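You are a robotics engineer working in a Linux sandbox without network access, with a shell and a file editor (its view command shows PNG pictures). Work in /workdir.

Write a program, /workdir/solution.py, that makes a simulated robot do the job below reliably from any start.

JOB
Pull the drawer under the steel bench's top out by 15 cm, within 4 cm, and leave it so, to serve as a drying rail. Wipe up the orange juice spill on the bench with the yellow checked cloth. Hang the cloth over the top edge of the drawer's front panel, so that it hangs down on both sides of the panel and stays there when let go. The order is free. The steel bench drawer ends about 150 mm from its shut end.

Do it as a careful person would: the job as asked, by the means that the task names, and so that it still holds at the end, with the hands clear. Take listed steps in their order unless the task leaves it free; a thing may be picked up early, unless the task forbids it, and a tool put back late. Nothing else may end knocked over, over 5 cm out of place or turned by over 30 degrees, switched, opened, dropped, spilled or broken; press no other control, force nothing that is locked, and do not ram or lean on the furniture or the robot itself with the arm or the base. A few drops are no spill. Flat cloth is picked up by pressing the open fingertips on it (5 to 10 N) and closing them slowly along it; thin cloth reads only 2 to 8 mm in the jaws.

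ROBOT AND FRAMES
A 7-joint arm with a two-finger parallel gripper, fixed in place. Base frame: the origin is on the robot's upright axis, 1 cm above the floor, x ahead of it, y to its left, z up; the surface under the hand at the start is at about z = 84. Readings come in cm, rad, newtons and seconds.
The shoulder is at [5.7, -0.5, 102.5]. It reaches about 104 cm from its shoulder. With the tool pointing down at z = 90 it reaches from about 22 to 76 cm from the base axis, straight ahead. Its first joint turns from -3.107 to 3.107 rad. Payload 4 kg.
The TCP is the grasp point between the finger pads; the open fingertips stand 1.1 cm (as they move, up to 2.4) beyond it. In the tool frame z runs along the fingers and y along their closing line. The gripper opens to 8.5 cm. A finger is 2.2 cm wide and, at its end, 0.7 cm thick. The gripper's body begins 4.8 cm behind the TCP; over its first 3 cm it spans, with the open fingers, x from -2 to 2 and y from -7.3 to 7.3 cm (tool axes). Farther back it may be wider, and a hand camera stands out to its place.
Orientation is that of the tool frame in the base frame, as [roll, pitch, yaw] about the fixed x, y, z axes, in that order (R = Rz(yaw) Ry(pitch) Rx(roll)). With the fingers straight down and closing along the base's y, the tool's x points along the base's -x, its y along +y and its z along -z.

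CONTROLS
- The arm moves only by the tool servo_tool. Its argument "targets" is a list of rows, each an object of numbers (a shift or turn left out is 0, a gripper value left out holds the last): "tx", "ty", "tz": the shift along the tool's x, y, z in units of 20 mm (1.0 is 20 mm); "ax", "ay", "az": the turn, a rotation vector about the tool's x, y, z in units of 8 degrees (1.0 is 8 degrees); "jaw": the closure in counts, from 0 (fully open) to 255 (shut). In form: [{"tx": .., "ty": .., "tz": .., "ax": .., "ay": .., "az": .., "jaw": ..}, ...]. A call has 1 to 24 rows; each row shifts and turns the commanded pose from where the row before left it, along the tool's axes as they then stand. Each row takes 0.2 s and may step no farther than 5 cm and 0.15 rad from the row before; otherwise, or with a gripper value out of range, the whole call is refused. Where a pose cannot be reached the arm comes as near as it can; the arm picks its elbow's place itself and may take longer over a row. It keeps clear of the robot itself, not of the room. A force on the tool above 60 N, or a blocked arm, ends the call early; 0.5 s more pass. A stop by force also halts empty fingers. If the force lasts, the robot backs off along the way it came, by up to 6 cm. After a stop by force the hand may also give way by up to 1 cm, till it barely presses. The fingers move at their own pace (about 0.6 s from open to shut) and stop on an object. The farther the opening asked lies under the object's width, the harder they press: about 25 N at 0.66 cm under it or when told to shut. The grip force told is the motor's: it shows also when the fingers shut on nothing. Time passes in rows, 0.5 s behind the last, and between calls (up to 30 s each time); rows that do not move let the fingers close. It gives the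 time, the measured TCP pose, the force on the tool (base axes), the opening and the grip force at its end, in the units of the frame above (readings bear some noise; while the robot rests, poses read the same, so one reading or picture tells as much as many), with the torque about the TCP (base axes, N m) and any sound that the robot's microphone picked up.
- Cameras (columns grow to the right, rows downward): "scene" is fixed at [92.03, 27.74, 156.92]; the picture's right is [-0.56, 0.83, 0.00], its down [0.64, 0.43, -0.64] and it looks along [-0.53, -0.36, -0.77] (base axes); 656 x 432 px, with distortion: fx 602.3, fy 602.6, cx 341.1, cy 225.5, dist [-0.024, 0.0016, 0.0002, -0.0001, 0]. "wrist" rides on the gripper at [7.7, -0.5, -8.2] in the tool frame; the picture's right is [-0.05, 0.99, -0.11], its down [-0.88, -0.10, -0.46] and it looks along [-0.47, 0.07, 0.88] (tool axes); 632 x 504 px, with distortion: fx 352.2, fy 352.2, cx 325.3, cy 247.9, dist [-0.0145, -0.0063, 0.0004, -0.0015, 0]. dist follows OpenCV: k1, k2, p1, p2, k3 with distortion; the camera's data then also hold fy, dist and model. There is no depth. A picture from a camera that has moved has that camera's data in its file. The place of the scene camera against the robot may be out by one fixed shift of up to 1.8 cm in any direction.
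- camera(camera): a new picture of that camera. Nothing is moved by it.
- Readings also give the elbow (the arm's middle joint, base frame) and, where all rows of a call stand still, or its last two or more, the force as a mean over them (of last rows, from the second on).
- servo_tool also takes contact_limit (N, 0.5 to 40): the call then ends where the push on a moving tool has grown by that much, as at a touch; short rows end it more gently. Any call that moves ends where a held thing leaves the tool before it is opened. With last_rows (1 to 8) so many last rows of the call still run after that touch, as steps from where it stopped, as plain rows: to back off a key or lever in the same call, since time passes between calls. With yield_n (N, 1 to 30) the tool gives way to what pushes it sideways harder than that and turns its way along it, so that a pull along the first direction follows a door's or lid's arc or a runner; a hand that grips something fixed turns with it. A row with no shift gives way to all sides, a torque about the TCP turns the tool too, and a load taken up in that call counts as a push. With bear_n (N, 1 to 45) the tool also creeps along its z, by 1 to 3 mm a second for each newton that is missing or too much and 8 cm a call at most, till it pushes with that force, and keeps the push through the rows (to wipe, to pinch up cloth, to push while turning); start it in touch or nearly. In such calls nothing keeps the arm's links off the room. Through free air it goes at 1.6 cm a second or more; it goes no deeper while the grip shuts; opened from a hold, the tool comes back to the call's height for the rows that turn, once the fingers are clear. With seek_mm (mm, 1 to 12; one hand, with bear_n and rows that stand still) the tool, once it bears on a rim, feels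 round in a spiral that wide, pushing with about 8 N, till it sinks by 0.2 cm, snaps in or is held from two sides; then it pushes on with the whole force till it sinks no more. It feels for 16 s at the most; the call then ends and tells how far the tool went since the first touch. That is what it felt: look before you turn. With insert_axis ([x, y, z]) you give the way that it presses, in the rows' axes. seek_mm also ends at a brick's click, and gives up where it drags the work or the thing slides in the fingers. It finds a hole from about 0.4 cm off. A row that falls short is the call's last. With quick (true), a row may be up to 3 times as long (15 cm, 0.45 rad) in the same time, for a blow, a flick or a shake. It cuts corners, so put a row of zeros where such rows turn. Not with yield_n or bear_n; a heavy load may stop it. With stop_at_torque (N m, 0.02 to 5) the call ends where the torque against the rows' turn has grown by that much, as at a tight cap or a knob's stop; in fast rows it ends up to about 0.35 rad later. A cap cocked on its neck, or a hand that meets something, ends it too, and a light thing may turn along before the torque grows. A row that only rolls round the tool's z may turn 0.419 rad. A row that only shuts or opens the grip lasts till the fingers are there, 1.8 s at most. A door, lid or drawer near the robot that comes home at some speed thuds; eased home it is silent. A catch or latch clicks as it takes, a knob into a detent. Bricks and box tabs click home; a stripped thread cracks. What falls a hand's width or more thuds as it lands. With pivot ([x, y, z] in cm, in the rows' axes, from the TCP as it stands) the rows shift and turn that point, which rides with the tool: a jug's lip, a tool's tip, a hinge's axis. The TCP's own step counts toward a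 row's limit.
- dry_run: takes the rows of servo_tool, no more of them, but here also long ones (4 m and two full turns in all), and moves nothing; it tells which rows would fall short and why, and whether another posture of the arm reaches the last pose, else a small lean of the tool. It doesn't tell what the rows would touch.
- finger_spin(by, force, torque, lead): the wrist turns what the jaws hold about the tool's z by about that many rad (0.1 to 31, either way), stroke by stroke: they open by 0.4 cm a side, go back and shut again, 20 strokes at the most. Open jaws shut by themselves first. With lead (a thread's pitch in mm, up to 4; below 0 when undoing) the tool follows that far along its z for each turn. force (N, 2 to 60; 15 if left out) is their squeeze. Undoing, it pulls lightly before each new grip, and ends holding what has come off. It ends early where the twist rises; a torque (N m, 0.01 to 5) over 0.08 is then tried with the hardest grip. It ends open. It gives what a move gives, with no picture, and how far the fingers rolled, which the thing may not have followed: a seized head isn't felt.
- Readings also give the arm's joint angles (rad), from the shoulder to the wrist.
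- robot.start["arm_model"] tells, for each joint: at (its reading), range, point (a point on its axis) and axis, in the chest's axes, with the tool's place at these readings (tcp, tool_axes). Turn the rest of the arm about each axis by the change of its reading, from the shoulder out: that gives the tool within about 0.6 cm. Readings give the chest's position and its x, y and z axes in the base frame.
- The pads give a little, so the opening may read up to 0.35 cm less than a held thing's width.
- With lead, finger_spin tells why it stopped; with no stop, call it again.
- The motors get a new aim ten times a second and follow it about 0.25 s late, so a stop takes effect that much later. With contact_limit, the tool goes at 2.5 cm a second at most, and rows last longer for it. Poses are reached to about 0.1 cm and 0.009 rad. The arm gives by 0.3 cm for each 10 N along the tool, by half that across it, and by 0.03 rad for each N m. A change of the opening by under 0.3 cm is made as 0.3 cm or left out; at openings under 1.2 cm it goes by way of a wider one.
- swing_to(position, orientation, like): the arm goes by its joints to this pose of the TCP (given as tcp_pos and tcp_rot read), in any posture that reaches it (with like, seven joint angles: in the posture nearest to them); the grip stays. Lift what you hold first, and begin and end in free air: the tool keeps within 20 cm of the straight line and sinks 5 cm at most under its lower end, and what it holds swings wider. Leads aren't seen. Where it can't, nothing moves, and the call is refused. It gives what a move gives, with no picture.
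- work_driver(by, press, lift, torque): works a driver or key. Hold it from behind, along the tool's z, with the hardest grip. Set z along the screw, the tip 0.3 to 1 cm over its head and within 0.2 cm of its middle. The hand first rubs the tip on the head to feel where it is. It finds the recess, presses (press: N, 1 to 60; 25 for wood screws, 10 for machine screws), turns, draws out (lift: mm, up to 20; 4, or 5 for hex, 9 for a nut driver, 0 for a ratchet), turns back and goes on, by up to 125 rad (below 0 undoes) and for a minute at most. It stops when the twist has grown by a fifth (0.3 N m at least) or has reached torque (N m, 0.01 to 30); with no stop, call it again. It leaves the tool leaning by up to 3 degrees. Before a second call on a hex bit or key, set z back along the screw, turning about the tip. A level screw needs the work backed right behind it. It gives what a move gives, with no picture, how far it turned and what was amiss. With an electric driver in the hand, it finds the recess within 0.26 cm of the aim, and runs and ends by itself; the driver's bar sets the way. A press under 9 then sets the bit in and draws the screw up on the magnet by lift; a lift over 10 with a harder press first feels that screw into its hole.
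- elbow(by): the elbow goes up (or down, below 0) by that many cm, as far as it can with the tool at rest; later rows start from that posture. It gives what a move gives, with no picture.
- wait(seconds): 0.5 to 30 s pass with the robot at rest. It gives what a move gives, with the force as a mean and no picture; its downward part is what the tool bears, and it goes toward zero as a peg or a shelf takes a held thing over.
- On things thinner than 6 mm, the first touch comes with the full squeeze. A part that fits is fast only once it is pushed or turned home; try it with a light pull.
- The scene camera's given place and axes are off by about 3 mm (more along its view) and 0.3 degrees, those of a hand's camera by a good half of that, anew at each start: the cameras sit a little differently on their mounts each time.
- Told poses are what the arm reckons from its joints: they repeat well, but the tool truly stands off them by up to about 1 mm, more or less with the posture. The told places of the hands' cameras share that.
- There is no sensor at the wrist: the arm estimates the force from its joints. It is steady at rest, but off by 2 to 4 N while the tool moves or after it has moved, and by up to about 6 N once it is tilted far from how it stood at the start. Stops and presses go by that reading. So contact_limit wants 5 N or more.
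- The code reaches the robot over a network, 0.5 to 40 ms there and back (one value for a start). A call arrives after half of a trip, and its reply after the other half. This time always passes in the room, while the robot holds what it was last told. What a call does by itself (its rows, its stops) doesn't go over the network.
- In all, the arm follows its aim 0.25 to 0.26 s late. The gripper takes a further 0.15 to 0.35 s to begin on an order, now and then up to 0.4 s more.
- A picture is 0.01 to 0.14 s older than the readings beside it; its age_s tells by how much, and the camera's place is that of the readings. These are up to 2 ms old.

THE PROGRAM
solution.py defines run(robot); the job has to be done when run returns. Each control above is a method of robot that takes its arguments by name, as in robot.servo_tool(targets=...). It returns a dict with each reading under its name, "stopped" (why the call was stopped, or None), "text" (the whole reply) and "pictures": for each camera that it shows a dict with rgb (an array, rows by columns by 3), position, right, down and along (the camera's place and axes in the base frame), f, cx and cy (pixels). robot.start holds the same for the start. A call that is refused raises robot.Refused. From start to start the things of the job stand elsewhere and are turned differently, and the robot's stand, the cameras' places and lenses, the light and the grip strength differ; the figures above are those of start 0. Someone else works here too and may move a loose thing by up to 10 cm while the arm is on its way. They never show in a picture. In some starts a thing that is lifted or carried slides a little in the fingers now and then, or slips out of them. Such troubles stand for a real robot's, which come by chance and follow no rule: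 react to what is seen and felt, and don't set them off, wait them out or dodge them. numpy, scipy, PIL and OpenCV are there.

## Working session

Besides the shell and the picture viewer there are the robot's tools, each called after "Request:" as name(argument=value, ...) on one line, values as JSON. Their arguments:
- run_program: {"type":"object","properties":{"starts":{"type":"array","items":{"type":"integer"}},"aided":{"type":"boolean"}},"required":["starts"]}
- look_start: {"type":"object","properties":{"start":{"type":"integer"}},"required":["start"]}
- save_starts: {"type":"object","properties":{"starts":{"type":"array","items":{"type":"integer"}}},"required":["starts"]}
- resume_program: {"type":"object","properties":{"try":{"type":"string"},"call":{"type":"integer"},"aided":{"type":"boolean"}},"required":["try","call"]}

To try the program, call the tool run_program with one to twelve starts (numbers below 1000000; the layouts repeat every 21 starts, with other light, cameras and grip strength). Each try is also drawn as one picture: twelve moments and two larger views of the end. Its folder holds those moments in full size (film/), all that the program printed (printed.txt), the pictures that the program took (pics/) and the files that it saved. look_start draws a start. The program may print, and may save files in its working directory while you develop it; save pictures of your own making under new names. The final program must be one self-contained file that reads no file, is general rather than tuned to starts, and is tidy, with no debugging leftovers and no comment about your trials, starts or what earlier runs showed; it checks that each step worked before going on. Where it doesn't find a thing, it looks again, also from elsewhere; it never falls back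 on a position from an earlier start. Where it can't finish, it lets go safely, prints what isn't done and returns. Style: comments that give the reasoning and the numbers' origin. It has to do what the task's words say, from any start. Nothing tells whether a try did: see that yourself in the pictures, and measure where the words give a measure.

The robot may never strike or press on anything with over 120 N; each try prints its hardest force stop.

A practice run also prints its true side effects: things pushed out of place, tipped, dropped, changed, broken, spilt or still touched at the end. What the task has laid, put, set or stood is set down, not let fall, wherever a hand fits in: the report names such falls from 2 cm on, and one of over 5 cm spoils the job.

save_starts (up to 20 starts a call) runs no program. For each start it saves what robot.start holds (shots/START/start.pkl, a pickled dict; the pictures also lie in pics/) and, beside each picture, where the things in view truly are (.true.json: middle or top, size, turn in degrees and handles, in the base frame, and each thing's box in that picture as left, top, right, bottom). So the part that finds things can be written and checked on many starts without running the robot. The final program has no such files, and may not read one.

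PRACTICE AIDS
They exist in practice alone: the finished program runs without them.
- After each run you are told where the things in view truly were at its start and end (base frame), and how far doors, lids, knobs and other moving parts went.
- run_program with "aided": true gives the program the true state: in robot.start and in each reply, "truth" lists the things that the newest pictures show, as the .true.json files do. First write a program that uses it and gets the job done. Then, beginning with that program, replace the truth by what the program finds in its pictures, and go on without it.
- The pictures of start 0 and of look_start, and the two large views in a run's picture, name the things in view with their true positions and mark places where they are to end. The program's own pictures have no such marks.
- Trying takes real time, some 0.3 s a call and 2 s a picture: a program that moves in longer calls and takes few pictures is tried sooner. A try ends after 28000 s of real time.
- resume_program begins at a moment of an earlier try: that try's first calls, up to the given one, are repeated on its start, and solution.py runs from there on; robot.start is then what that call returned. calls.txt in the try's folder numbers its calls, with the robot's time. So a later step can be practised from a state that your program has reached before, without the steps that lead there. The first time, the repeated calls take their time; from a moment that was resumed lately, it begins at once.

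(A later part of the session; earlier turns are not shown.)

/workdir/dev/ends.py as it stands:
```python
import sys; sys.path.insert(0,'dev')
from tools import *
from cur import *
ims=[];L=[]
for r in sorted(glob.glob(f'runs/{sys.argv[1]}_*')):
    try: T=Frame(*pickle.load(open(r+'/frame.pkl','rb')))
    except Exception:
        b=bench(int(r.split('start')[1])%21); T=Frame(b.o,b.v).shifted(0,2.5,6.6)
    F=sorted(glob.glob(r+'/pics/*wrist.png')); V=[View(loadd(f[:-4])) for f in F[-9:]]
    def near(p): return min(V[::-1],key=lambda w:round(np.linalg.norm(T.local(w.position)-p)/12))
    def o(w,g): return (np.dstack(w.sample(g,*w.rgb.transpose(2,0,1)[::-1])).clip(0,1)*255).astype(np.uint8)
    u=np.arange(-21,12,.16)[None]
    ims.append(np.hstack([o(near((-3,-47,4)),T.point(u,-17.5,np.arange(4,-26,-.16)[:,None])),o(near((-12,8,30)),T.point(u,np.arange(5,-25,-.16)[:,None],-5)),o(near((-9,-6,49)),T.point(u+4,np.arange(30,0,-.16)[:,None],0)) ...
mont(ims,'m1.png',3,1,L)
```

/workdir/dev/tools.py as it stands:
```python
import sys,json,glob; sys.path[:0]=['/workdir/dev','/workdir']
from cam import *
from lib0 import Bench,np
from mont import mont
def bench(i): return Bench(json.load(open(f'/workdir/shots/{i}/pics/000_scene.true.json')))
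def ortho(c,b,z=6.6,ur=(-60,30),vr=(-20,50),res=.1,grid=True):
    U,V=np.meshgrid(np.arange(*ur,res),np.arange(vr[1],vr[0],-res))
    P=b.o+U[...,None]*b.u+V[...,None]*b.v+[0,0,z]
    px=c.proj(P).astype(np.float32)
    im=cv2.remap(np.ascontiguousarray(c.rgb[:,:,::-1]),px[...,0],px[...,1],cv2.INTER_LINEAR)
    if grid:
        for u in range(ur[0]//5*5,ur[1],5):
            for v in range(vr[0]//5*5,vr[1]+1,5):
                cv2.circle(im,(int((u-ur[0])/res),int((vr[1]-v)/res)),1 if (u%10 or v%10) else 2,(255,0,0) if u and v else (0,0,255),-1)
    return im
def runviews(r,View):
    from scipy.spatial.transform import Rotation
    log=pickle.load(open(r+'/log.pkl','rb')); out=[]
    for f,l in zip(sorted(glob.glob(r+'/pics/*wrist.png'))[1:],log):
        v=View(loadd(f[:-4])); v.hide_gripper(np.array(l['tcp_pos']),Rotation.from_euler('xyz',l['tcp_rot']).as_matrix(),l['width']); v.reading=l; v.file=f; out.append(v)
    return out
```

View /workdir/m1.png

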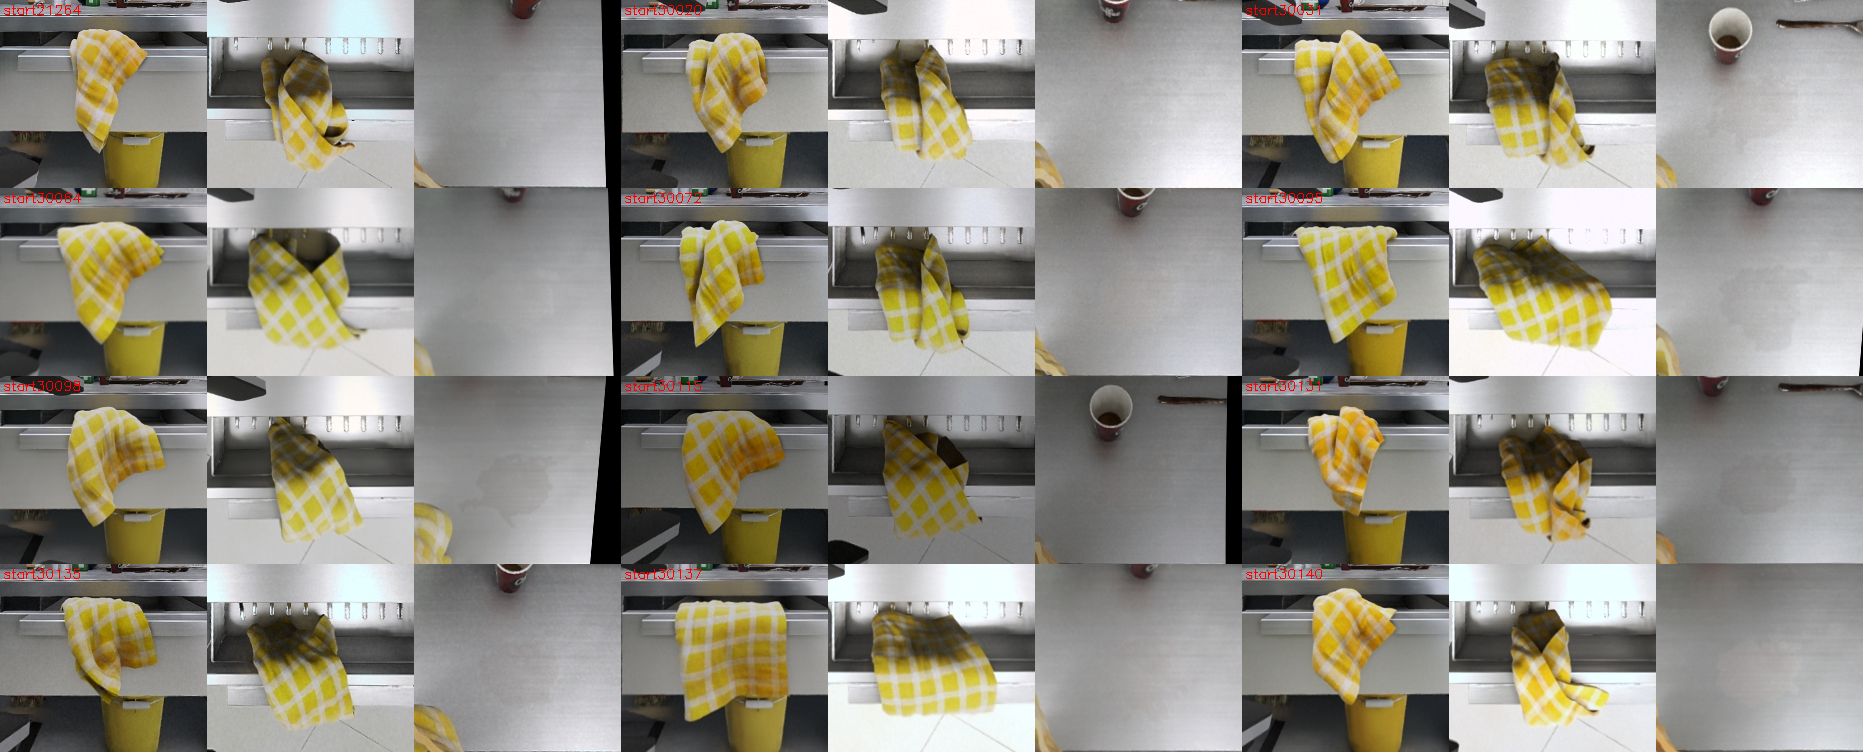

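Request:
run_program(starts=[420006,420114,420224,420330,420439,420543,420637,420743,420860,420961,421053,421165])

```text
start 420006: the program ran to its end; ended at 111 s after 51 calls; force stops 0; side effects: none; picture: runs/045_start420006/film.png
truly, at the start (base frame, cm): steel bench drawer middle [86.8, -16.5, 70.0], slid to 0.0 (shut 0.0, open 60.5); cleaning cloth middle [62.5, 3.5, 84.5], its own corners [[39.0, 6.1, 84.0], [59.4, -19.0, 84.0], [84.8, 0.9, 84.5], [64.5, 25.9, 84.7]], 100% lying open; bread crumb middle [77.0, 14.7, 84.4], turned 65.0 degrees
truly, at the end (base frame, cm): steel bench drawer middle [75.5, -25.8, 70.0], slid to 14.69 (shut 0.0, open 60.5); cleaning cloth middle [55.8, -33.6, 76.5], its own corners [[69.3, -35.6, 67.7], [58.6, -42.6, 78.8], [57.8, -43.1, 76.9], [56.8, -21.3, 66.3]], 25% lying open; used paper cup middle [93.5, -10.2, 87.1], turned -87.0 degrees; teaspoon middle [60.5, -20.7, 66.8], turned 52.0 degrees; teaspoon middle [63.1, -13.3, 66.8], turned 34.0 degrees; teaspoon middle [64.2, -21.4, 66.8], turned 39.0 degrees; teaspoon middle [65.9, -24.3, 66.8], turned 34.0 degrees; teaspoon middle [68.9, -27.1, 66.8], turned 39.0 degrees; fork middle [73.8, -29.8, 67.2], turned 39.0 degrees; fork middle [76.2, -32.8, 67.2], turned 39.0 degrees; lid middle [89.7, 20.7, 105.2], turned -103.0 degrees; fork middle [78.6, -35.7, 67.2], turned 39.0 degrees; pump bottle of dish soap pump middle [97.2, 14.3, 100.0], slid to -0.0 (shut 0.0, open 1.3)
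truly, parts that move: steel bench drawer slides from 0 (shut) to 605 (open) mm: 0 at the start, 0 to 146.9 on the way, 146.9 at the end; cleaning pail handle turns from 93 (shut) to -93 (open) degrees: 93 at the start, 93 to 93 on the way, 93 at the end; pump bottle of dish soap pump slides from 0 (shut) to 13 (open) mm: -0 at the start, -0 to -0 on the way, -0 at the end
Done.

start 420114: the program ran to its end; ended at 115 s after 51 calls; force stops 0; side effects: none; picture: runs/045_start420114/film.png
truly, at the start (base frame, cm): steel bench drawer middle [59.5, -49.9, 71.4], slid to 0.0 (shut 0.0, open 60.5); cleaning cloth middle [53.4, -19.0, 85.9], its own corners [[36.9, -2.1, 85.3], [36.7, -34.4, 85.4], [69.0, -35.2, 85.8], [69.1, -3.0, 86.0]], 100% lying open; bread crumb middle [71.6, -6.4, 85.9], turned 119.0 degrees; bread crumb middle [74.9, -23.1, 85.8], turned -8.0 degrees; bread crumb middle [79.3, -13.8, 85.9], turned 76.0 degrees
truly, at the end (base frame, cm): steel bench drawer middle [44.2, -49.9, 71.4], slid to 15.33 (shut 0.0, open 60.5); cleaning cloth middle [24.3, -44.3, 77.4], its own corners [[27.0, -44.4, 67.7], [20.5, -51.6, 79.0], [19.7, -52.2, 76.3], [33.8, -47.5, 67.7]], 18% lying open; bread crumb middle [63.9, -15.0, 85.9], turned 31.0 degrees; teaspoon middle [38.3, -35.6, 68.2], turned 0.0 degrees; bread crumb middle [68.8, -19.2, 85.9], turned 0.0 degrees; teaspoon middle [38.3, -39.3, 68.2], turned 0.0 degrees; teaspoon middle [38.3, -31.9, 68.2], turned 0.0 degrees; teaspoon middle [38.3, -43.0, 68.2], turned 0.0 degrees; bread crumb middle [63.7, -11.7, 85.8], turned -112.0 degrees; teaspoon middle [38.3, -46.7, 68.2], turned 0.0 degrees; bread crumb middle [66.2, -11.1, 85.9], turned 144.0 degrees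; fork middle [40.3, -51.9, 68.5], turned 0.0 degrees; bread crumb middle [74.9, -23.1, 85.8], turned -8.0 degrees; fork middle [40.4, -55.7, 68.5], turned 0.0 degrees; fork middle [40.4, -59.5, 68.5], turned 0.0 degrees
truly, parts that move: steel bench drawer slides from 0 (shut) to 605 (open) mm: 0 at the start, 0 to 153.3 on the way, 153.3 at the end; cleaning pail handle turns from 93 (shut) to -93 (open) degrees: 93 at the start, 93 to 93 on the way, 93 at the end; pump bottle of dish soap pump slides from 0 (shut) to 13 (open) mm: -0 at the start, -0 to -0 on the way, -0 at the end
Done.

start 420224: the program ran to its end; ended at 119 s after 51 calls; force stops 0; side effects: none; picture: runs/045_start420224/film.png
truly, at the start (base frame, cm): steel bench drawer middle [86.7, -6.7, 70.7], slid to 0.0 (shut 0.0, open 60.5); cleaning cloth middle [60.5, 10.7, 85.1], its own corners [[36.8, 11.0, 84.6], [59.6, -12.0, 84.6], [83.0, 10.3, 85.1], [60.3, 33.1, 85.3]], 100% lying open
truly, at the end (base frame, cm): steel bench drawer middle [76.4, -17.1, 70.7], slid to 14.64 (shut 0.0, open 60.5); cleaning cloth middle [56.6, -27.5, 78.5], its own corners [[60.4, -22.0, 70.7], [59.0, -36.1, 79.4], [57.5, -35.9, 77.5], [58.7, -17.9, 71.1]], 18% lying open; used paper cup middle [82.9, 2.7, 87.8], turned -79.0 degrees; teaspoon middle [62.1, -11.2, 67.4], turned 45.0 degrees; teaspoon middle [59.5, -8.6, 67.4], turned 45.0 degrees; teaspoon middle [64.7, -13.8, 67.4], turned 45.0 degrees; teaspoon middle [67.4, -16.4, 67.4], turned 45.0 degrees; teaspoon middle [70.0, -19.0, 67.4], turned 45.0 degrees; fork middle [75.1, -21.3, 67.8], turned 45.0 degrees; used fork middle [100.1, -10.2, 85.9], turned -49.0 degrees; fork middle [77.8, -23.9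, 67.8], turned 45.0 degrees; fork middle [80.5, -26.6, 67.8], turned 45.0 degrees
truly, parts that move: steel bench drawer slides from 0 (shut) to 605 (open) mm: 0 at the start, 0 to 146.4 on the way, 146.4 at the end; cleaning pail handle turns from 93 (shut) to -93 (open) degrees: 93 at the start, 93 to 93 on the way, 93 at the end; pump bottle of dish soap pump slides from 0 (shut) to 13 (open) mm: -0 at the start, -0 to -0 on the way, -0 at the end
Done.

start 420330: the program ran to its end; ended at 111 s after 51 calls; force stops 0; side effects: none; picture: runs/045_start420330/film.png
truly, at the start (base frame, cm): steel bench drawer middle [84.3, -13.7, 70.7], slid to 0.0 (shut 0.0, open 60.5); cleaning cloth middle [59.2, 5.4, 85.1], its own corners [[35.7, 7.2, 84.6], [56.9, -17.2, 84.6], [81.7, 3.6, 85.1], [60.4, 27.8, 85.8]], 100% lying open
truly, at the end (base frame, cm): steel bench drawer middle [73.1, -23.6, 70.7], slid to 14.88 (shut 0.0, open 60.5); cleaning cloth middle [54.3, -33.3, 77.3], its own corners [[65.8, -33.4, 69.0], [56.9, -40.5, 80.1], [54.7, -37.0, 81.7], [57.5, -24.9, 67.0]], 20% lying open; used paper cup middle [90.6, -9.9, 87.7], turned -97.0 degrees; teaspoon middle [59.3, -16.7, 67.4], turned 41.0 degrees; teaspoon middle [61.7, -19.5, 67.4], turned 41.0 degrees; teaspoon middle [56.9, -14.8, 67.4], turned 50.0 degrees; teaspoon middle [64.2, -22.3, 67.4], turned 41.0 degrees; teaspoon middle [66.6, -25.0, 67.4], turned 41.0 degrees; fork middle [71.5, -27.6, 67.8], turned 41.0 degrees; fork middle [74.1, -30.5, 67.8], turned 41.0 degrees; lid middle [79.8, 23.7, 105.8], turned -103.0 degrees; fork middle [76.6, -33.3, 67.8], turned 41.0 degrees; water bottle middle [79.8, 23.7, 95.5], turned -103.0 degrees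; used fork middle [101.8, -18.7, 85.9], turned -53.0 degrees
truly, parts that move: steel bench drawer slides from 0 (shut) to 605 (open) mm: 0 at the start, 0 to 148.8 on the way, 148.8 at the end; cleaning pail handle turns from 93 (shut) to -93 (open) degrees: 93 at the start, 93 to 93 on the way, 93 at the end; pump bottle of dish soap pump slides from 0 (shut) to 13 (open) mm: -0 at the start, -0 to -0 on the way, -0 at the end
Done.

start 420439: the program ran to its end; ended at 110 s after 51 calls; force stops 0; side effects: none; picture: runs/045_start420439/film.png
truly, at the start (base frame, cm): steel bench drawer middle [70.6, 49.2, 71.6], slid to 0.0 (shut 0.0, open 60.5); cleaning cloth middle [39.3, 45.2, 86.1], its own corners [[21.3, 30.0, 85.5], [53.6, 27.5, 85.6], [56.6, 59.7, 86.1], [24.5, 62.1, 86.3]], 100% lying open
truly, at the end (base frame, cm): steel bench drawer middle [69.6, 34.2, 71.6], slid to 15.02 (shut 0.0, open 60.5); cleaning cloth middle [62.8, 14.4, 77.9], its own corners [[71.3, 19.7, 67.9], [70.0, 10.7, 81.0], [70.4, 9.6, 78.8], [62.5, 21.8, 67.9]], 18% lying open; used paper cup middle [67.2, 58.6, 88.7], turned -45.0 degrees; teaspoon middle [54.9, 29.3, 68.4], turned 86.0 degrees; teaspoon middle [58.6, 29.1, 68.4], turned 86.0 degrees; teaspoon middle [51.4, 30.4, 68.4], turned 95.0 degrees; teaspoon middle [62.3, 28.8, 68.4], turned 86.0 degrees; teaspoon middle [66.0, 28.6, 68.4], turned 86.0 degrees; fork middle [71.3, 30.2, 68.7], turned 86.0 degrees; fork middle [75.1, 30.0, 68.7], turned 86.0 degrees; lid middle [45.8, 74.8, 106.8], turned -57.0 degrees; fork middle [78.9, 29.7, 68.7], turned 86.0 degrees; water bottle middle [45.8, 74.8, 96.4], turned -57.0 degrees; used fork middle [83.4, 60.3, 86.8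], turned -8.0 degrees
truly, parts that move: steel bench drawer slides from 0 (shut) to 605 (open) mm: 0 at the start, 0 to 150.2 on the way, 150.2 at the end; cleaning pail handle turns from 93 (shut) to -93 (open) degrees: 93 at the start, 93 to 93 on the way, 93 at the end; pump bottle of dish soap pump slides from 0 (shut) to 13 (open) mm: -0 at the start, -0 to -0 on the way, -0 at the end
Done.

start 420543: the program ran to its end; ended at 125 s after 56 calls; force stops 0; side effects: none; picture: runs/045_start420543/film.png
truly, at the start (base frame, cm): steel bench drawer middle [63.5, -55.9, 70.7], slid to 0.0 (shut 0.0, open 60.5); cleaning cloth middle [53.8, -25.9, 85.2], its own corners [[35.5, -11.0, 84.7], [39.1, -43.2, 84.7], [71.2, -40.2, 85.2], [67.5, -8.2, 85.4]], 100% lying open; bread crumb middle [72.0, -17.3, 85.2], turned 4.0 degrees; bread crumb middle [71.6, -23.6, 85.1], turned 51.0 degrees; lid middle [81.2, -19.4, 105.9], turned -61.0 degrees; bread crumb middle [72.6, -10.9, 85.2], turned 80.0 degrees; pump bottle of dish soap pump middle [79.8, -31.8, 100.7], slid to -0.0 (shut 0.0, open 1.3); water bottle middle [81.2, -19.4, 95.5], turned -61.0 degrees; bread crumb middle [76.5, -15.2, 85.2], turned 52.0 degrees; pump bottle of dish soap middle [79.8, -32.8, 91.7], turned -92.0 degrees; used paper cup middle [65.5, -49.4, 87.8], turned -130.0 degrees; crumpled tissue middle [84.4, -12.4, 86.5]
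truly, at the end (base frame, cm): steel bench drawer middle [48.4, -57.7, 70.7], slid to 15.15 (shut 0.0, open 60.5); cleaning cloth middle [27.8, -55.3, 77.1], its own corners [[36.2, -64.6, 68.7], [25.6, -61.6, 80.4], [25.3, -63.0, 80.6], [37.0, -48.9, 67.4]], 21% lying open; used paper cup middle [65.5, -49.4, 87.8], turned -130.0 degrees; teaspoon middle [41.0, -44.2, 67.5], turned 7.0 degrees; teaspoon middle [41.4, -47.8, 67.5], turned 7.0 degrees; teaspoon middle [40.5, -40.5, 67.5], turned 7.0 degrees; pump bottle of dish soap pump middle [79.8, -31.8, 100.7], slid to -0.0 (shut 0.0, open 1.3); teaspoon middle [41.8, -51.5, 67.5], turned 7.0 degrees; teaspoon middle [42.2, -55.2, 67.5], turned 7.0 degrees; pump bottle of dish soap middle [79.8, -32.8, 91.7], turned -92.0 degrees; fork middle [44.8, -60.1, 67.9], turned 7.0 degrees; used fork middle [71.9, -67.0, 86.0], turned -87.0 degrees; fork middle [45.3, -63.9, 67.9], turned 7.0 degrees; fork middle [45.7, -67.7, 67.9], turned 7.0 degrees
truly, parts that move: steel bench drawer slides from 0 (shut) to 605 (open) mm: 0 at the start, 0 to 151.5 on the way, 151.5 at the end; pump bottle of dish soap pump slides from 0 (shut) to 13 (open) mm: -0 at the start, -0 to -0 on the way, -0 at the end; cleaning pail handle turns from 93 (shut) to -93 (open) degrees: 93 at the start, 93 to 93 on the way, 93 at the end
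Done.

start 420637: the program ran to its end; ended at 110 s after 51 calls; force stops 0; side effects: none; picture: runs/045_start420637/film.png
truly, at the start (base frame, cm): steel bench drawer middle [82.7, -15.2, 71.7], slid to 0.0 (shut 0.0, open 60.5); cleaning cloth middle [58.0, 4.4, 86.2], its own corners [[34.5, 6.6, 85.6], [55.3, -18.2, 85.7], [80.4, 2.1, 86.2], [59.5, 26.5, 87.4]], 100% lying open
truly, at the end (base frame, cm): steel bench drawer middle [71.5, -24.7, 71.7], slid to 14.65 (shut 0.0, open 60.5); cleaning cloth middle [53.6, -34.5, 78.3], its own corners [[59.8, -32.6, 68.0], [54.9, -41.6, 80.6], [56.3, -43.9, 74.6], [60.8, -27.2, 68.3]], 19% lying open; used paper cup middle [86.4, -7.2, 88.8], turned -63.0 degrees; bread crumb middle [67.3, 12.4, 86.2], turned 50.0 degrees; teaspoon middle [57.8, -17.6, 68.5], turned 40.0 degrees; teaspoon middle [60.2, -20.4, 68.5], turned 40.0 degrees; teaspoon middle [55.4, -14.8, 68.5], turned 40.0 degrees; teaspoon middle [61.0, -24.4, 68.5], turned 41.0 degrees; bread crumb middle [67.5, 15.7, 86.2], turned 150.0 degrees; teaspoon middle [65.0, -26.1, 68.5], turned 40.0 degrees; bread crumb middle [75.7, 14.3, 86.1], turned 65.0 degrees; fork middle [69.9, -28.7, 68.9], turned 40.0 degrees; fork middle [72.3, -31.6, 68.9], turned 40.0 degrees; fork middle [74.8, -34.5, 68.9], turned 40.0 degrees
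truly, parts that move: steel bench drawer slides from 0 (shut) to 605 (open) mm: 0 at the start, 0 to 146.5 on the way, 146.5 at the end; cleaning pail handle turns from 93 (shut) to -93 (open) degrees: 93 at the start, 93 to 93 on the way, 93 at the end
Done.

start 420743: the program ran to its end; ended at 129 s after 56 calls; force stops 0; side effects: none; picture: runs/045_start420743/film.png
truly, at the start (base frame, cm): steel bench drawer middle [90.5, -4.8, 71.5], slid to 0.0 (shut 0.0, open 60.5); cleaning cloth middle [63.8, 12.0, 86.0], its own corners [[40.2, 11.6, 85.5], [63.6, -10.7, 85.5], [86.3, 12.2, 86.0], [63.0, 34.2, 87.2]], 100% lying open
truly, at the end (base frame, cm): steel bench drawer middle [80.4, -15.5, 71.5], slid to 14.74 (shut 0.0, open 60.5); cleaning cloth middle [62.2, -25.6, 76.5], its own corners [[67.3, -18.9, 68.4], [68.9, -35.8, 74.8], [67.2, -34.8, 73.6], [68.9, -21.8, 67.8]], 24% lying open; used paper cup middle [94.0, 5.8, 88.6], turned -82.0 degrees; teaspoon middle [65.9, -10.0, 68.3], turned 47.0 degrees; teaspoon middle [68.6, -12.5, 68.3], turned 47.0 degrees; teaspoon middle [63.2, -7.4, 68.3], turned 47.0 degrees; teaspoon middle [71.3, -15.1, 68.3], turned 47.0 degrees; teaspoon middle [74.0, -17.6, 68.3], turned 47.0 degrees; fork middle [79.2, -19.7, 68.7], turned 47.0 degrees; fork middle [81.9, -22.3, 68.7], turned 47.0 degrees; pump bottle of dish soap pump middle [96.5, 24.1, 101.5], slid to -0.0 (shut 0.0, open 1.3); fork middle [84.7, -24.9, 68.7], turned 47.0 degrees
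truly, parts that move: steel bench drawer slides from 0 (shut) to 605 (open) mm: 0 at the start, 0 to 147.4 on the way, 147.4 at the end; cleaning pail handle turns from 93 (shut) to -93 (open) degrees: 93 at the start, 93 to 93 on the way, 93 at the end; pump bottle of dish soap pump slides from 0 (shut) to 13 (open) mm: -0 at the start, -0 to -0 on the way, -0 at the end
Done.

start 420860: the program ran to its end; ended at 110 s after 51 calls; force stops 0; side effects: none; picture: runs/045_start420860/film.png
truly, at the start (base frame, cm): steel bench drawer middle [62.4, -58.0, 70.2], slid to 0.0 (shut 0.0, open 60.5); cleaning cloth middle [54.3, -27.6, 84.7], its own corners [[36.8, -11.7, 84.2], [38.6, -44.0, 84.2], [70.9, -42.8, 84.7], [69.0, -10.6, 85.0]], 100% lying open; bread crumb middle [71.0, -20.6, 84.7], turned -47.0 degrees; bread crumb middle [71.0, -15.6, 84.7], turned 54.0 degrees; lid middle [82.1, -25.5, 105.4], turned -126.0 degrees; bread crumb middle [72.9, -12.6, 84.8], turned 93.0 degrees; water bottle middle [82.1, -25.5, 95.1], turned -126.0 degrees; bread crumb middle [78.2, -28.6, 84.6], turned 30.0 degrees; bread crumb middle [76.9, -15.2, 84.7], turned 108.0 degrees; pump bottle of dish soap pump middle [89.8, -30.9, 100.2], slid to -0.0 (shut 0.0, open 1.3); used paper cup middle [70.4, -58.0, 87.3], turned -122.0 degrees; crumpled tissue middle [85.6, -15.6, 86.0]
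truly, at the end (base frame, cm): steel bench drawer middle [47.2, -59.0, 70.2], slid to 15.17 (shut 0.0, open 60.5); cleaning cloth middle [27.1, -55.5, 76.4], its own corners [[35.2, -62.8, 66.6], [25.0, -62.6, 79.7], [24.7, -63.6, 80.2], [35.6, -49.9, 67.2]], 20% lying open; used paper cup middle [70.4, -58.0, 87.3], turned -122.0 degrees; teaspoon middle [40.5, -45.1, 67.0], turned 4.0 degrees; teaspoon middle [40.7, -48.8, 67.0], turned 4.0 degrees; teaspoon middle [39.0, -41.1, 67.0], turned 2.0 degrees; teaspoon middle [39.0, -52.1, 67.0], turned -1.0 degrees; teaspoon middle [41.2, -56.2, 67.0], turned 4.0 degrees; fork middle [43.5, -61.3, 67.4], turned 4.0 degrees; fork middle [43.7, -65.1, 67.4], turned 4.0 degrees; lid middle [82.1, -25.5, 105.4], turned -126.0 degrees; fork middle [44.0, -68.8, 67.4], turned 4.0 degrees; water bottle middle [82.1, -25.5, 95.1], turned -126.0 degrees
truly, parts that move: steel bench drawer slides from 0 (shut) to 605 (open) mm: 0 at the start, 0 to 151.7 on the way, 151.7 at the end; pump bottle of dish soap pump slides from 0 (shut) to 13 (open) mm: -0 at the start, -0 to -0 on the way, -0 at the end; cleaning pail handle turns from 93 (shut) to -93 (open) degrees: 93 at the start, 93 to 93 on the way, 93 at the end
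Done.

start 420961: the program ran to its end; ended at 110 s after 51 calls; force stops 0; side effects: none; picture: runs/045_start420961/film.png
truly, at the start (base frame, cm): steel bench drawer middle [63.1, -57.3, 70.3], slid to 0.0 (shut 0.0, open 60.5); cleaning cloth middle [54.1, -27.1, 84.8], its own corners [[36.2, -11.8, 84.3], [39.0, -44.0, 84.3], [71.2, -41.8, 84.8], [68.3, -9.8, 85.0]], 100% lying open
truly, at the end (base frame, cm): steel bench drawer middle [48.0, -58.7, 70.3], slid to 15.16 (shut 0.0, open 60.5); cleaning cloth middle [27.2, -54.5, 75.9], its own corners [[32.9, -53.3, 66.6], [25.4, -60.3, 68.0], [25.1, -61.9, 68.5], [33.6, -54.0, 66.9]], 17% lying open; used paper cup middle [72.9, -52.8, 87.4], turned -62.0 degrees; bread crumb middle [62.9, -18.1, 84.8], turned -31.0 degrees; teaspoon middle [40.5, -41.4, 67.1], turned 5.0 degrees; teaspoon middle [41.2, -48.7, 67.1], turned 5.0 degrees; bread crumb middle [72.5, -26.6, 84.7], turned 20.0 degrees; teaspoon middle [41.5, -52.4, 67.1], turned 5.0 degrees; teaspoon middle [41.9, -56.1, 67.1], turned 5.0 degrees; fork middle [44.4, -61.1, 67.5], turned 5.0 degrees; bread crumb middle [77.4, -24.4, 84.8], turned 105.0 degrees; fork middle [44.7, -64.9, 67.5], turned 5.0 degrees; pump bottle of dish soap middle [85.9, -35.6, 91.3], turned -124.0 degrees; fork middle [45.1, -68.7, 67.5], turned 5.0 degrees; used fork middle [75.6, -68.2, 85.6], turned -89.0 degrees
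truly, parts that move: steel bench drawer slides from 0 (shut) to 605 (open) mm: 0 at the start, 0 to 151.6 on the way, 151.6 at the end; cleaning pail handle turns from 93 (shut) to -93 (open) degrees: 93 at the start, 93 to 93 on the way, 93 at the end; pump bottle of dish soap pump slides from 0 (shut) to 13 (open) mm: -0 at the start, -0 to -0 on the way, -0 at the end
Done.

start 421053: the program ran to its end; ended at 126 s after 56 calls; force stops 0; side effects: none; picture: runs/045_start421053/film.png
truly, at the start (base frame, cm): steel bench drawer middle [83.9, 2.0, 70.9], slid to 0.0 (shut 0.0, open 60.5); cleaning cloth middle [56.6, 17.9, 85.4], its own corners [[33.0, 16.7, 84.9], [57.2, -4.8, 84.9], [79.1, 18.9, 85.4], [55.0, 40.2, 85.5]], 100% lying open; bread crumb middle [68.0, 34.4, 85.4], turned 160.0 degrees; bread crumb middle [68.7, 37.6, 85.4], turned 142.0 degrees
truly, at the end (base frame, cm): steel bench drawer middle [74.0, -9.2, 70.9], slid to 15.0 (shut 0.0, open 60.5); cleaning cloth middle [56.6, -20.8, 76.5], its own corners [[55.6, -15.9, 67.2], [59.8, -27.3, 70.4], [60.4, -28.3, 69.6], [60.7, -16.9, 67.2]], 17% lying open; used paper cup middle [88.0, 12.0, 88.0], turned -62.0 degrees; teaspoon middle [59.4, -4.2, 67.7], turned 49.0 degrees; teaspoon middle [63.2, -6.3, 67.7], turned 58.0 degrees; teaspoon middle [54.7, -3.9, 67.7], turned 53.0 degrees; teaspoon middle [64.9, -9.1, 67.7], turned 49.0 degrees; teaspoon middle [67.7, -11.5, 67.7], turned 49.0 degrees; fork middle [72.9, -13.4, 68.1], turned 49.0 degrees; bread crumb middle [63.6, 33.9, 85.4], turned 151.0 degrees; bread crumb middle [68.0, 34.4, 85.4], turned 160.0 degrees; fork middle [75.8, -16.0, 68.1], turned 49.0 degrees; fork middle [78.6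, -18.5, 68.1], turned 49.0 degrees; pump bottle of dish soap middle [89.0, 29.3, 91.9], turned -12.0 degrees
truly, parts that move: steel bench drawer slides from 0 (shut) to 605 (open) mm: 0 at the start, 0 to 150 on the way, 150 at the end; cleaning pail handle turns from 93 (shut) to -93 (open) degrees: 93 at the start, 93 to 93 on the way, 93 at the end; pump bottle of dish soap pump slides from 0 (shut) to 13 (open) mm: -0 at the start, -0 to -0 on the way, -0 at the end
Done.

start 421165: the program ran to its end; ended at 109 s after 51 calls; force stops 0; side effects: none; picture: runs/045_start421165/film.png
truly, at the start (base frame, cm): steel bench drawer middle [58.6, -61.2, 70.3], slid to 0.0 (shut 0.0, open 60.5); cleaning cloth middle [51.6, -30.5, 84.7], its own corners [[34.7, -14.0, 84.2], [35.4, -46.4, 84.2], [67.7, -46.3, 84.7], [66.9, -14.1, 85.2]], 100% lying open
truly, at the end (base frame, cm): steel bench drawer middle [43.2, -61.7, 70.3], slid to 15.44 (shut 0.0, open 60.5); cleaning cloth middle [22.9, -57.1, 76.5], its own corners [[29.2, -66.3, 66.7], [19.6, -65.9, 78.8], [18.4, -67.1, 74.8], [30.6, -53.6, 66.6]], 21% lying open; used paper cup middle [69.9, -52.6, 87.4], turned -124.0 degrees; teaspoon middle [36.9, -47.5, 67.0], turned 2.0 degrees; teaspoon middle [37.0, -51.2, 67.0], turned 2.0 degrees; teaspoon middle [35.4, -44.0, 67.0], turned 4.0 degrees; bread crumb middle [66.3, -28.3, 84.7], turned 35.0 degrees; teaspoon middle [37.1, -54.9, 67.0], turned 2.0 degrees; teaspoon middle [37.2, -58.6, 67.0], turned 2.0 degrees; bread crumb middle [66.6, -26.0, 84.7], turned -24.0 degrees; fork middle [39.4, -63.8, 67.4], turned 2.0 degrees; fork middle [39.5, -67.6, 67.4], turned 2.0 degrees; bread crumb middle [74.5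, -30.2, 84.8], turned 73.0 degrees; bread crumb middle [71.3, -24.6, 84.6], turned 22.0 degrees; pump bottle of dish soap middle [80.5, -36.9, 91.3], turned -132.0 degrees; fork middle [39.6, -71.4, 67.4], turned 2.0 degrees
truly, parts that move: steel bench drawer slides from 0 (shut) to 605 (open) mm: 0 at the start, 0 to 154.4 on the way, 154.4 at the end; cleaning pail handle turns from 93 (shut) to -93 (open) degrees: 93 at the start, 93 to 93 on the way, 93 at the end; pump bottle of dish soap pump slides from 0 (shut) to 13 (open) mm: -0 at the start, -0 to -0 on the way, -0 at the end
Done.
```

```bash
cd /workdir && cmp solution.py runs/045_start420006/solution.py && echo same && python dev/ends.py 045 && for s in 420543 420743 421053 420006; do awk '{printf "%s ", substr($4,1,2)}' runs/045_start$s/calls.txt; echo; done; grep -nE "open\(|pickle|imwrite|DEV|truth" solution.py
```

```text
same
sw ca sw ca sw ca sw ca sw ca se sw se se se se se se se sw ca sw ca sw ca sw ca sw ca sw se ca se se se se se se se se ca se se se se ca se se se se se sw ca sw sw ca 
sw ca sw ca sw ca sw ca sw ca se sw se se se se se se se sw ca sw ca sw ca sw ca sw ca sw se ca se se se se se se se se ca se se se se ca se se se se se sw ca sw sw ca 
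sw ca sw ca sw ca sw ca sw ca se sw se se se se se se se sw ca sw ca sw ca sw ca sw ca sw se ca se se se se se se se se ca se se se se ca se se se se se sw ca sw sw ca 
sw ca sw ca sw ca sw ca sw ca se sw se se se se se se se sw ca sw ca sw ca sw ca sw ca sw se ca se se se se se se se se ca se se se se se sw ca sw sw ca 
```

View /workdir/m1.png

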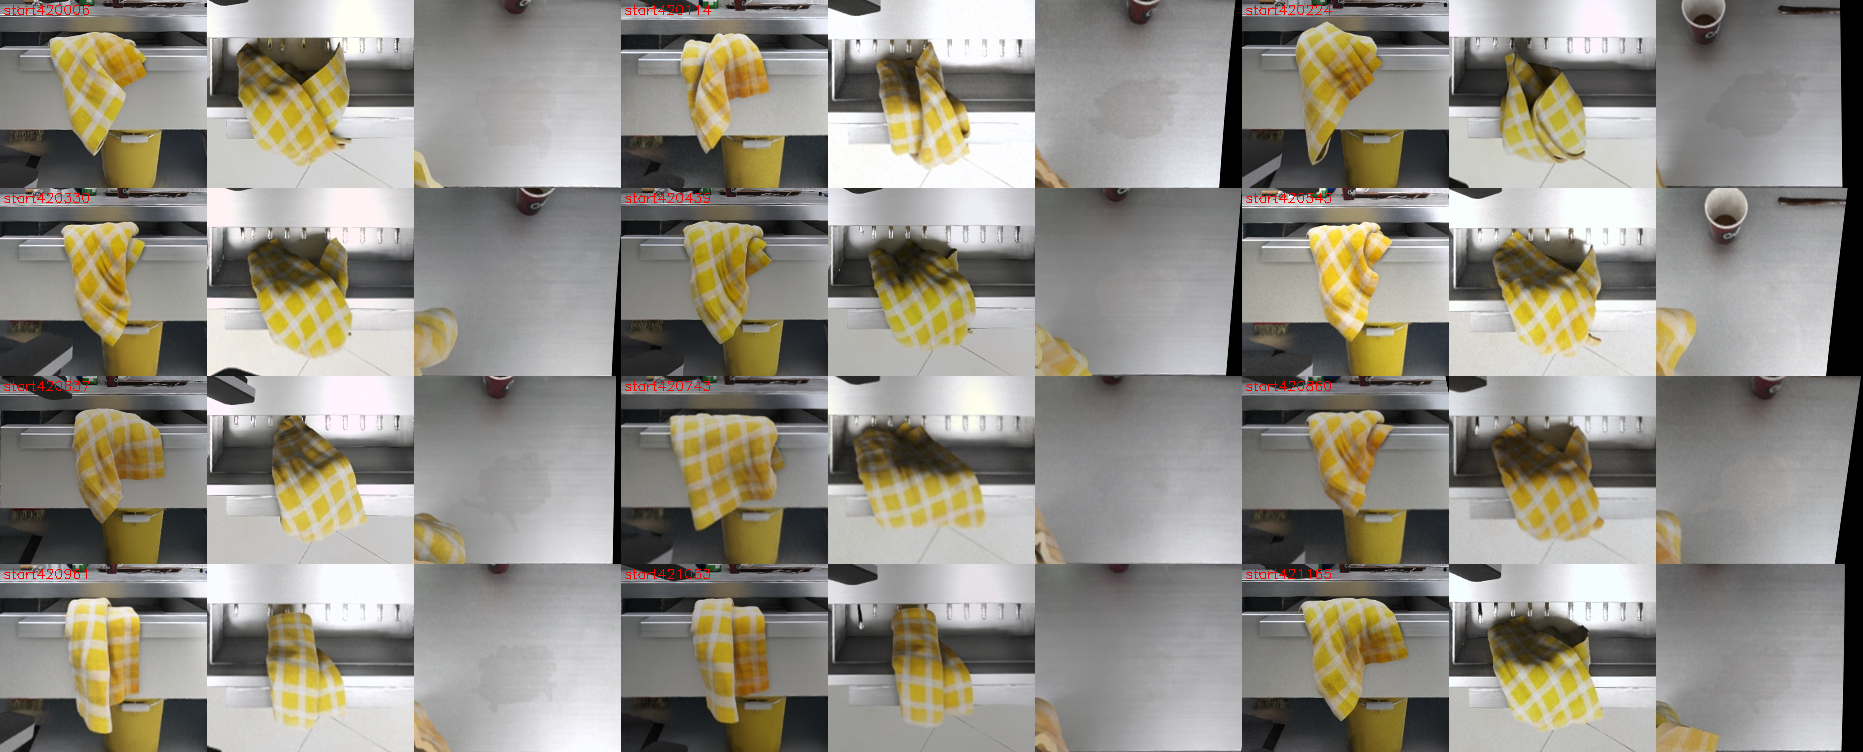

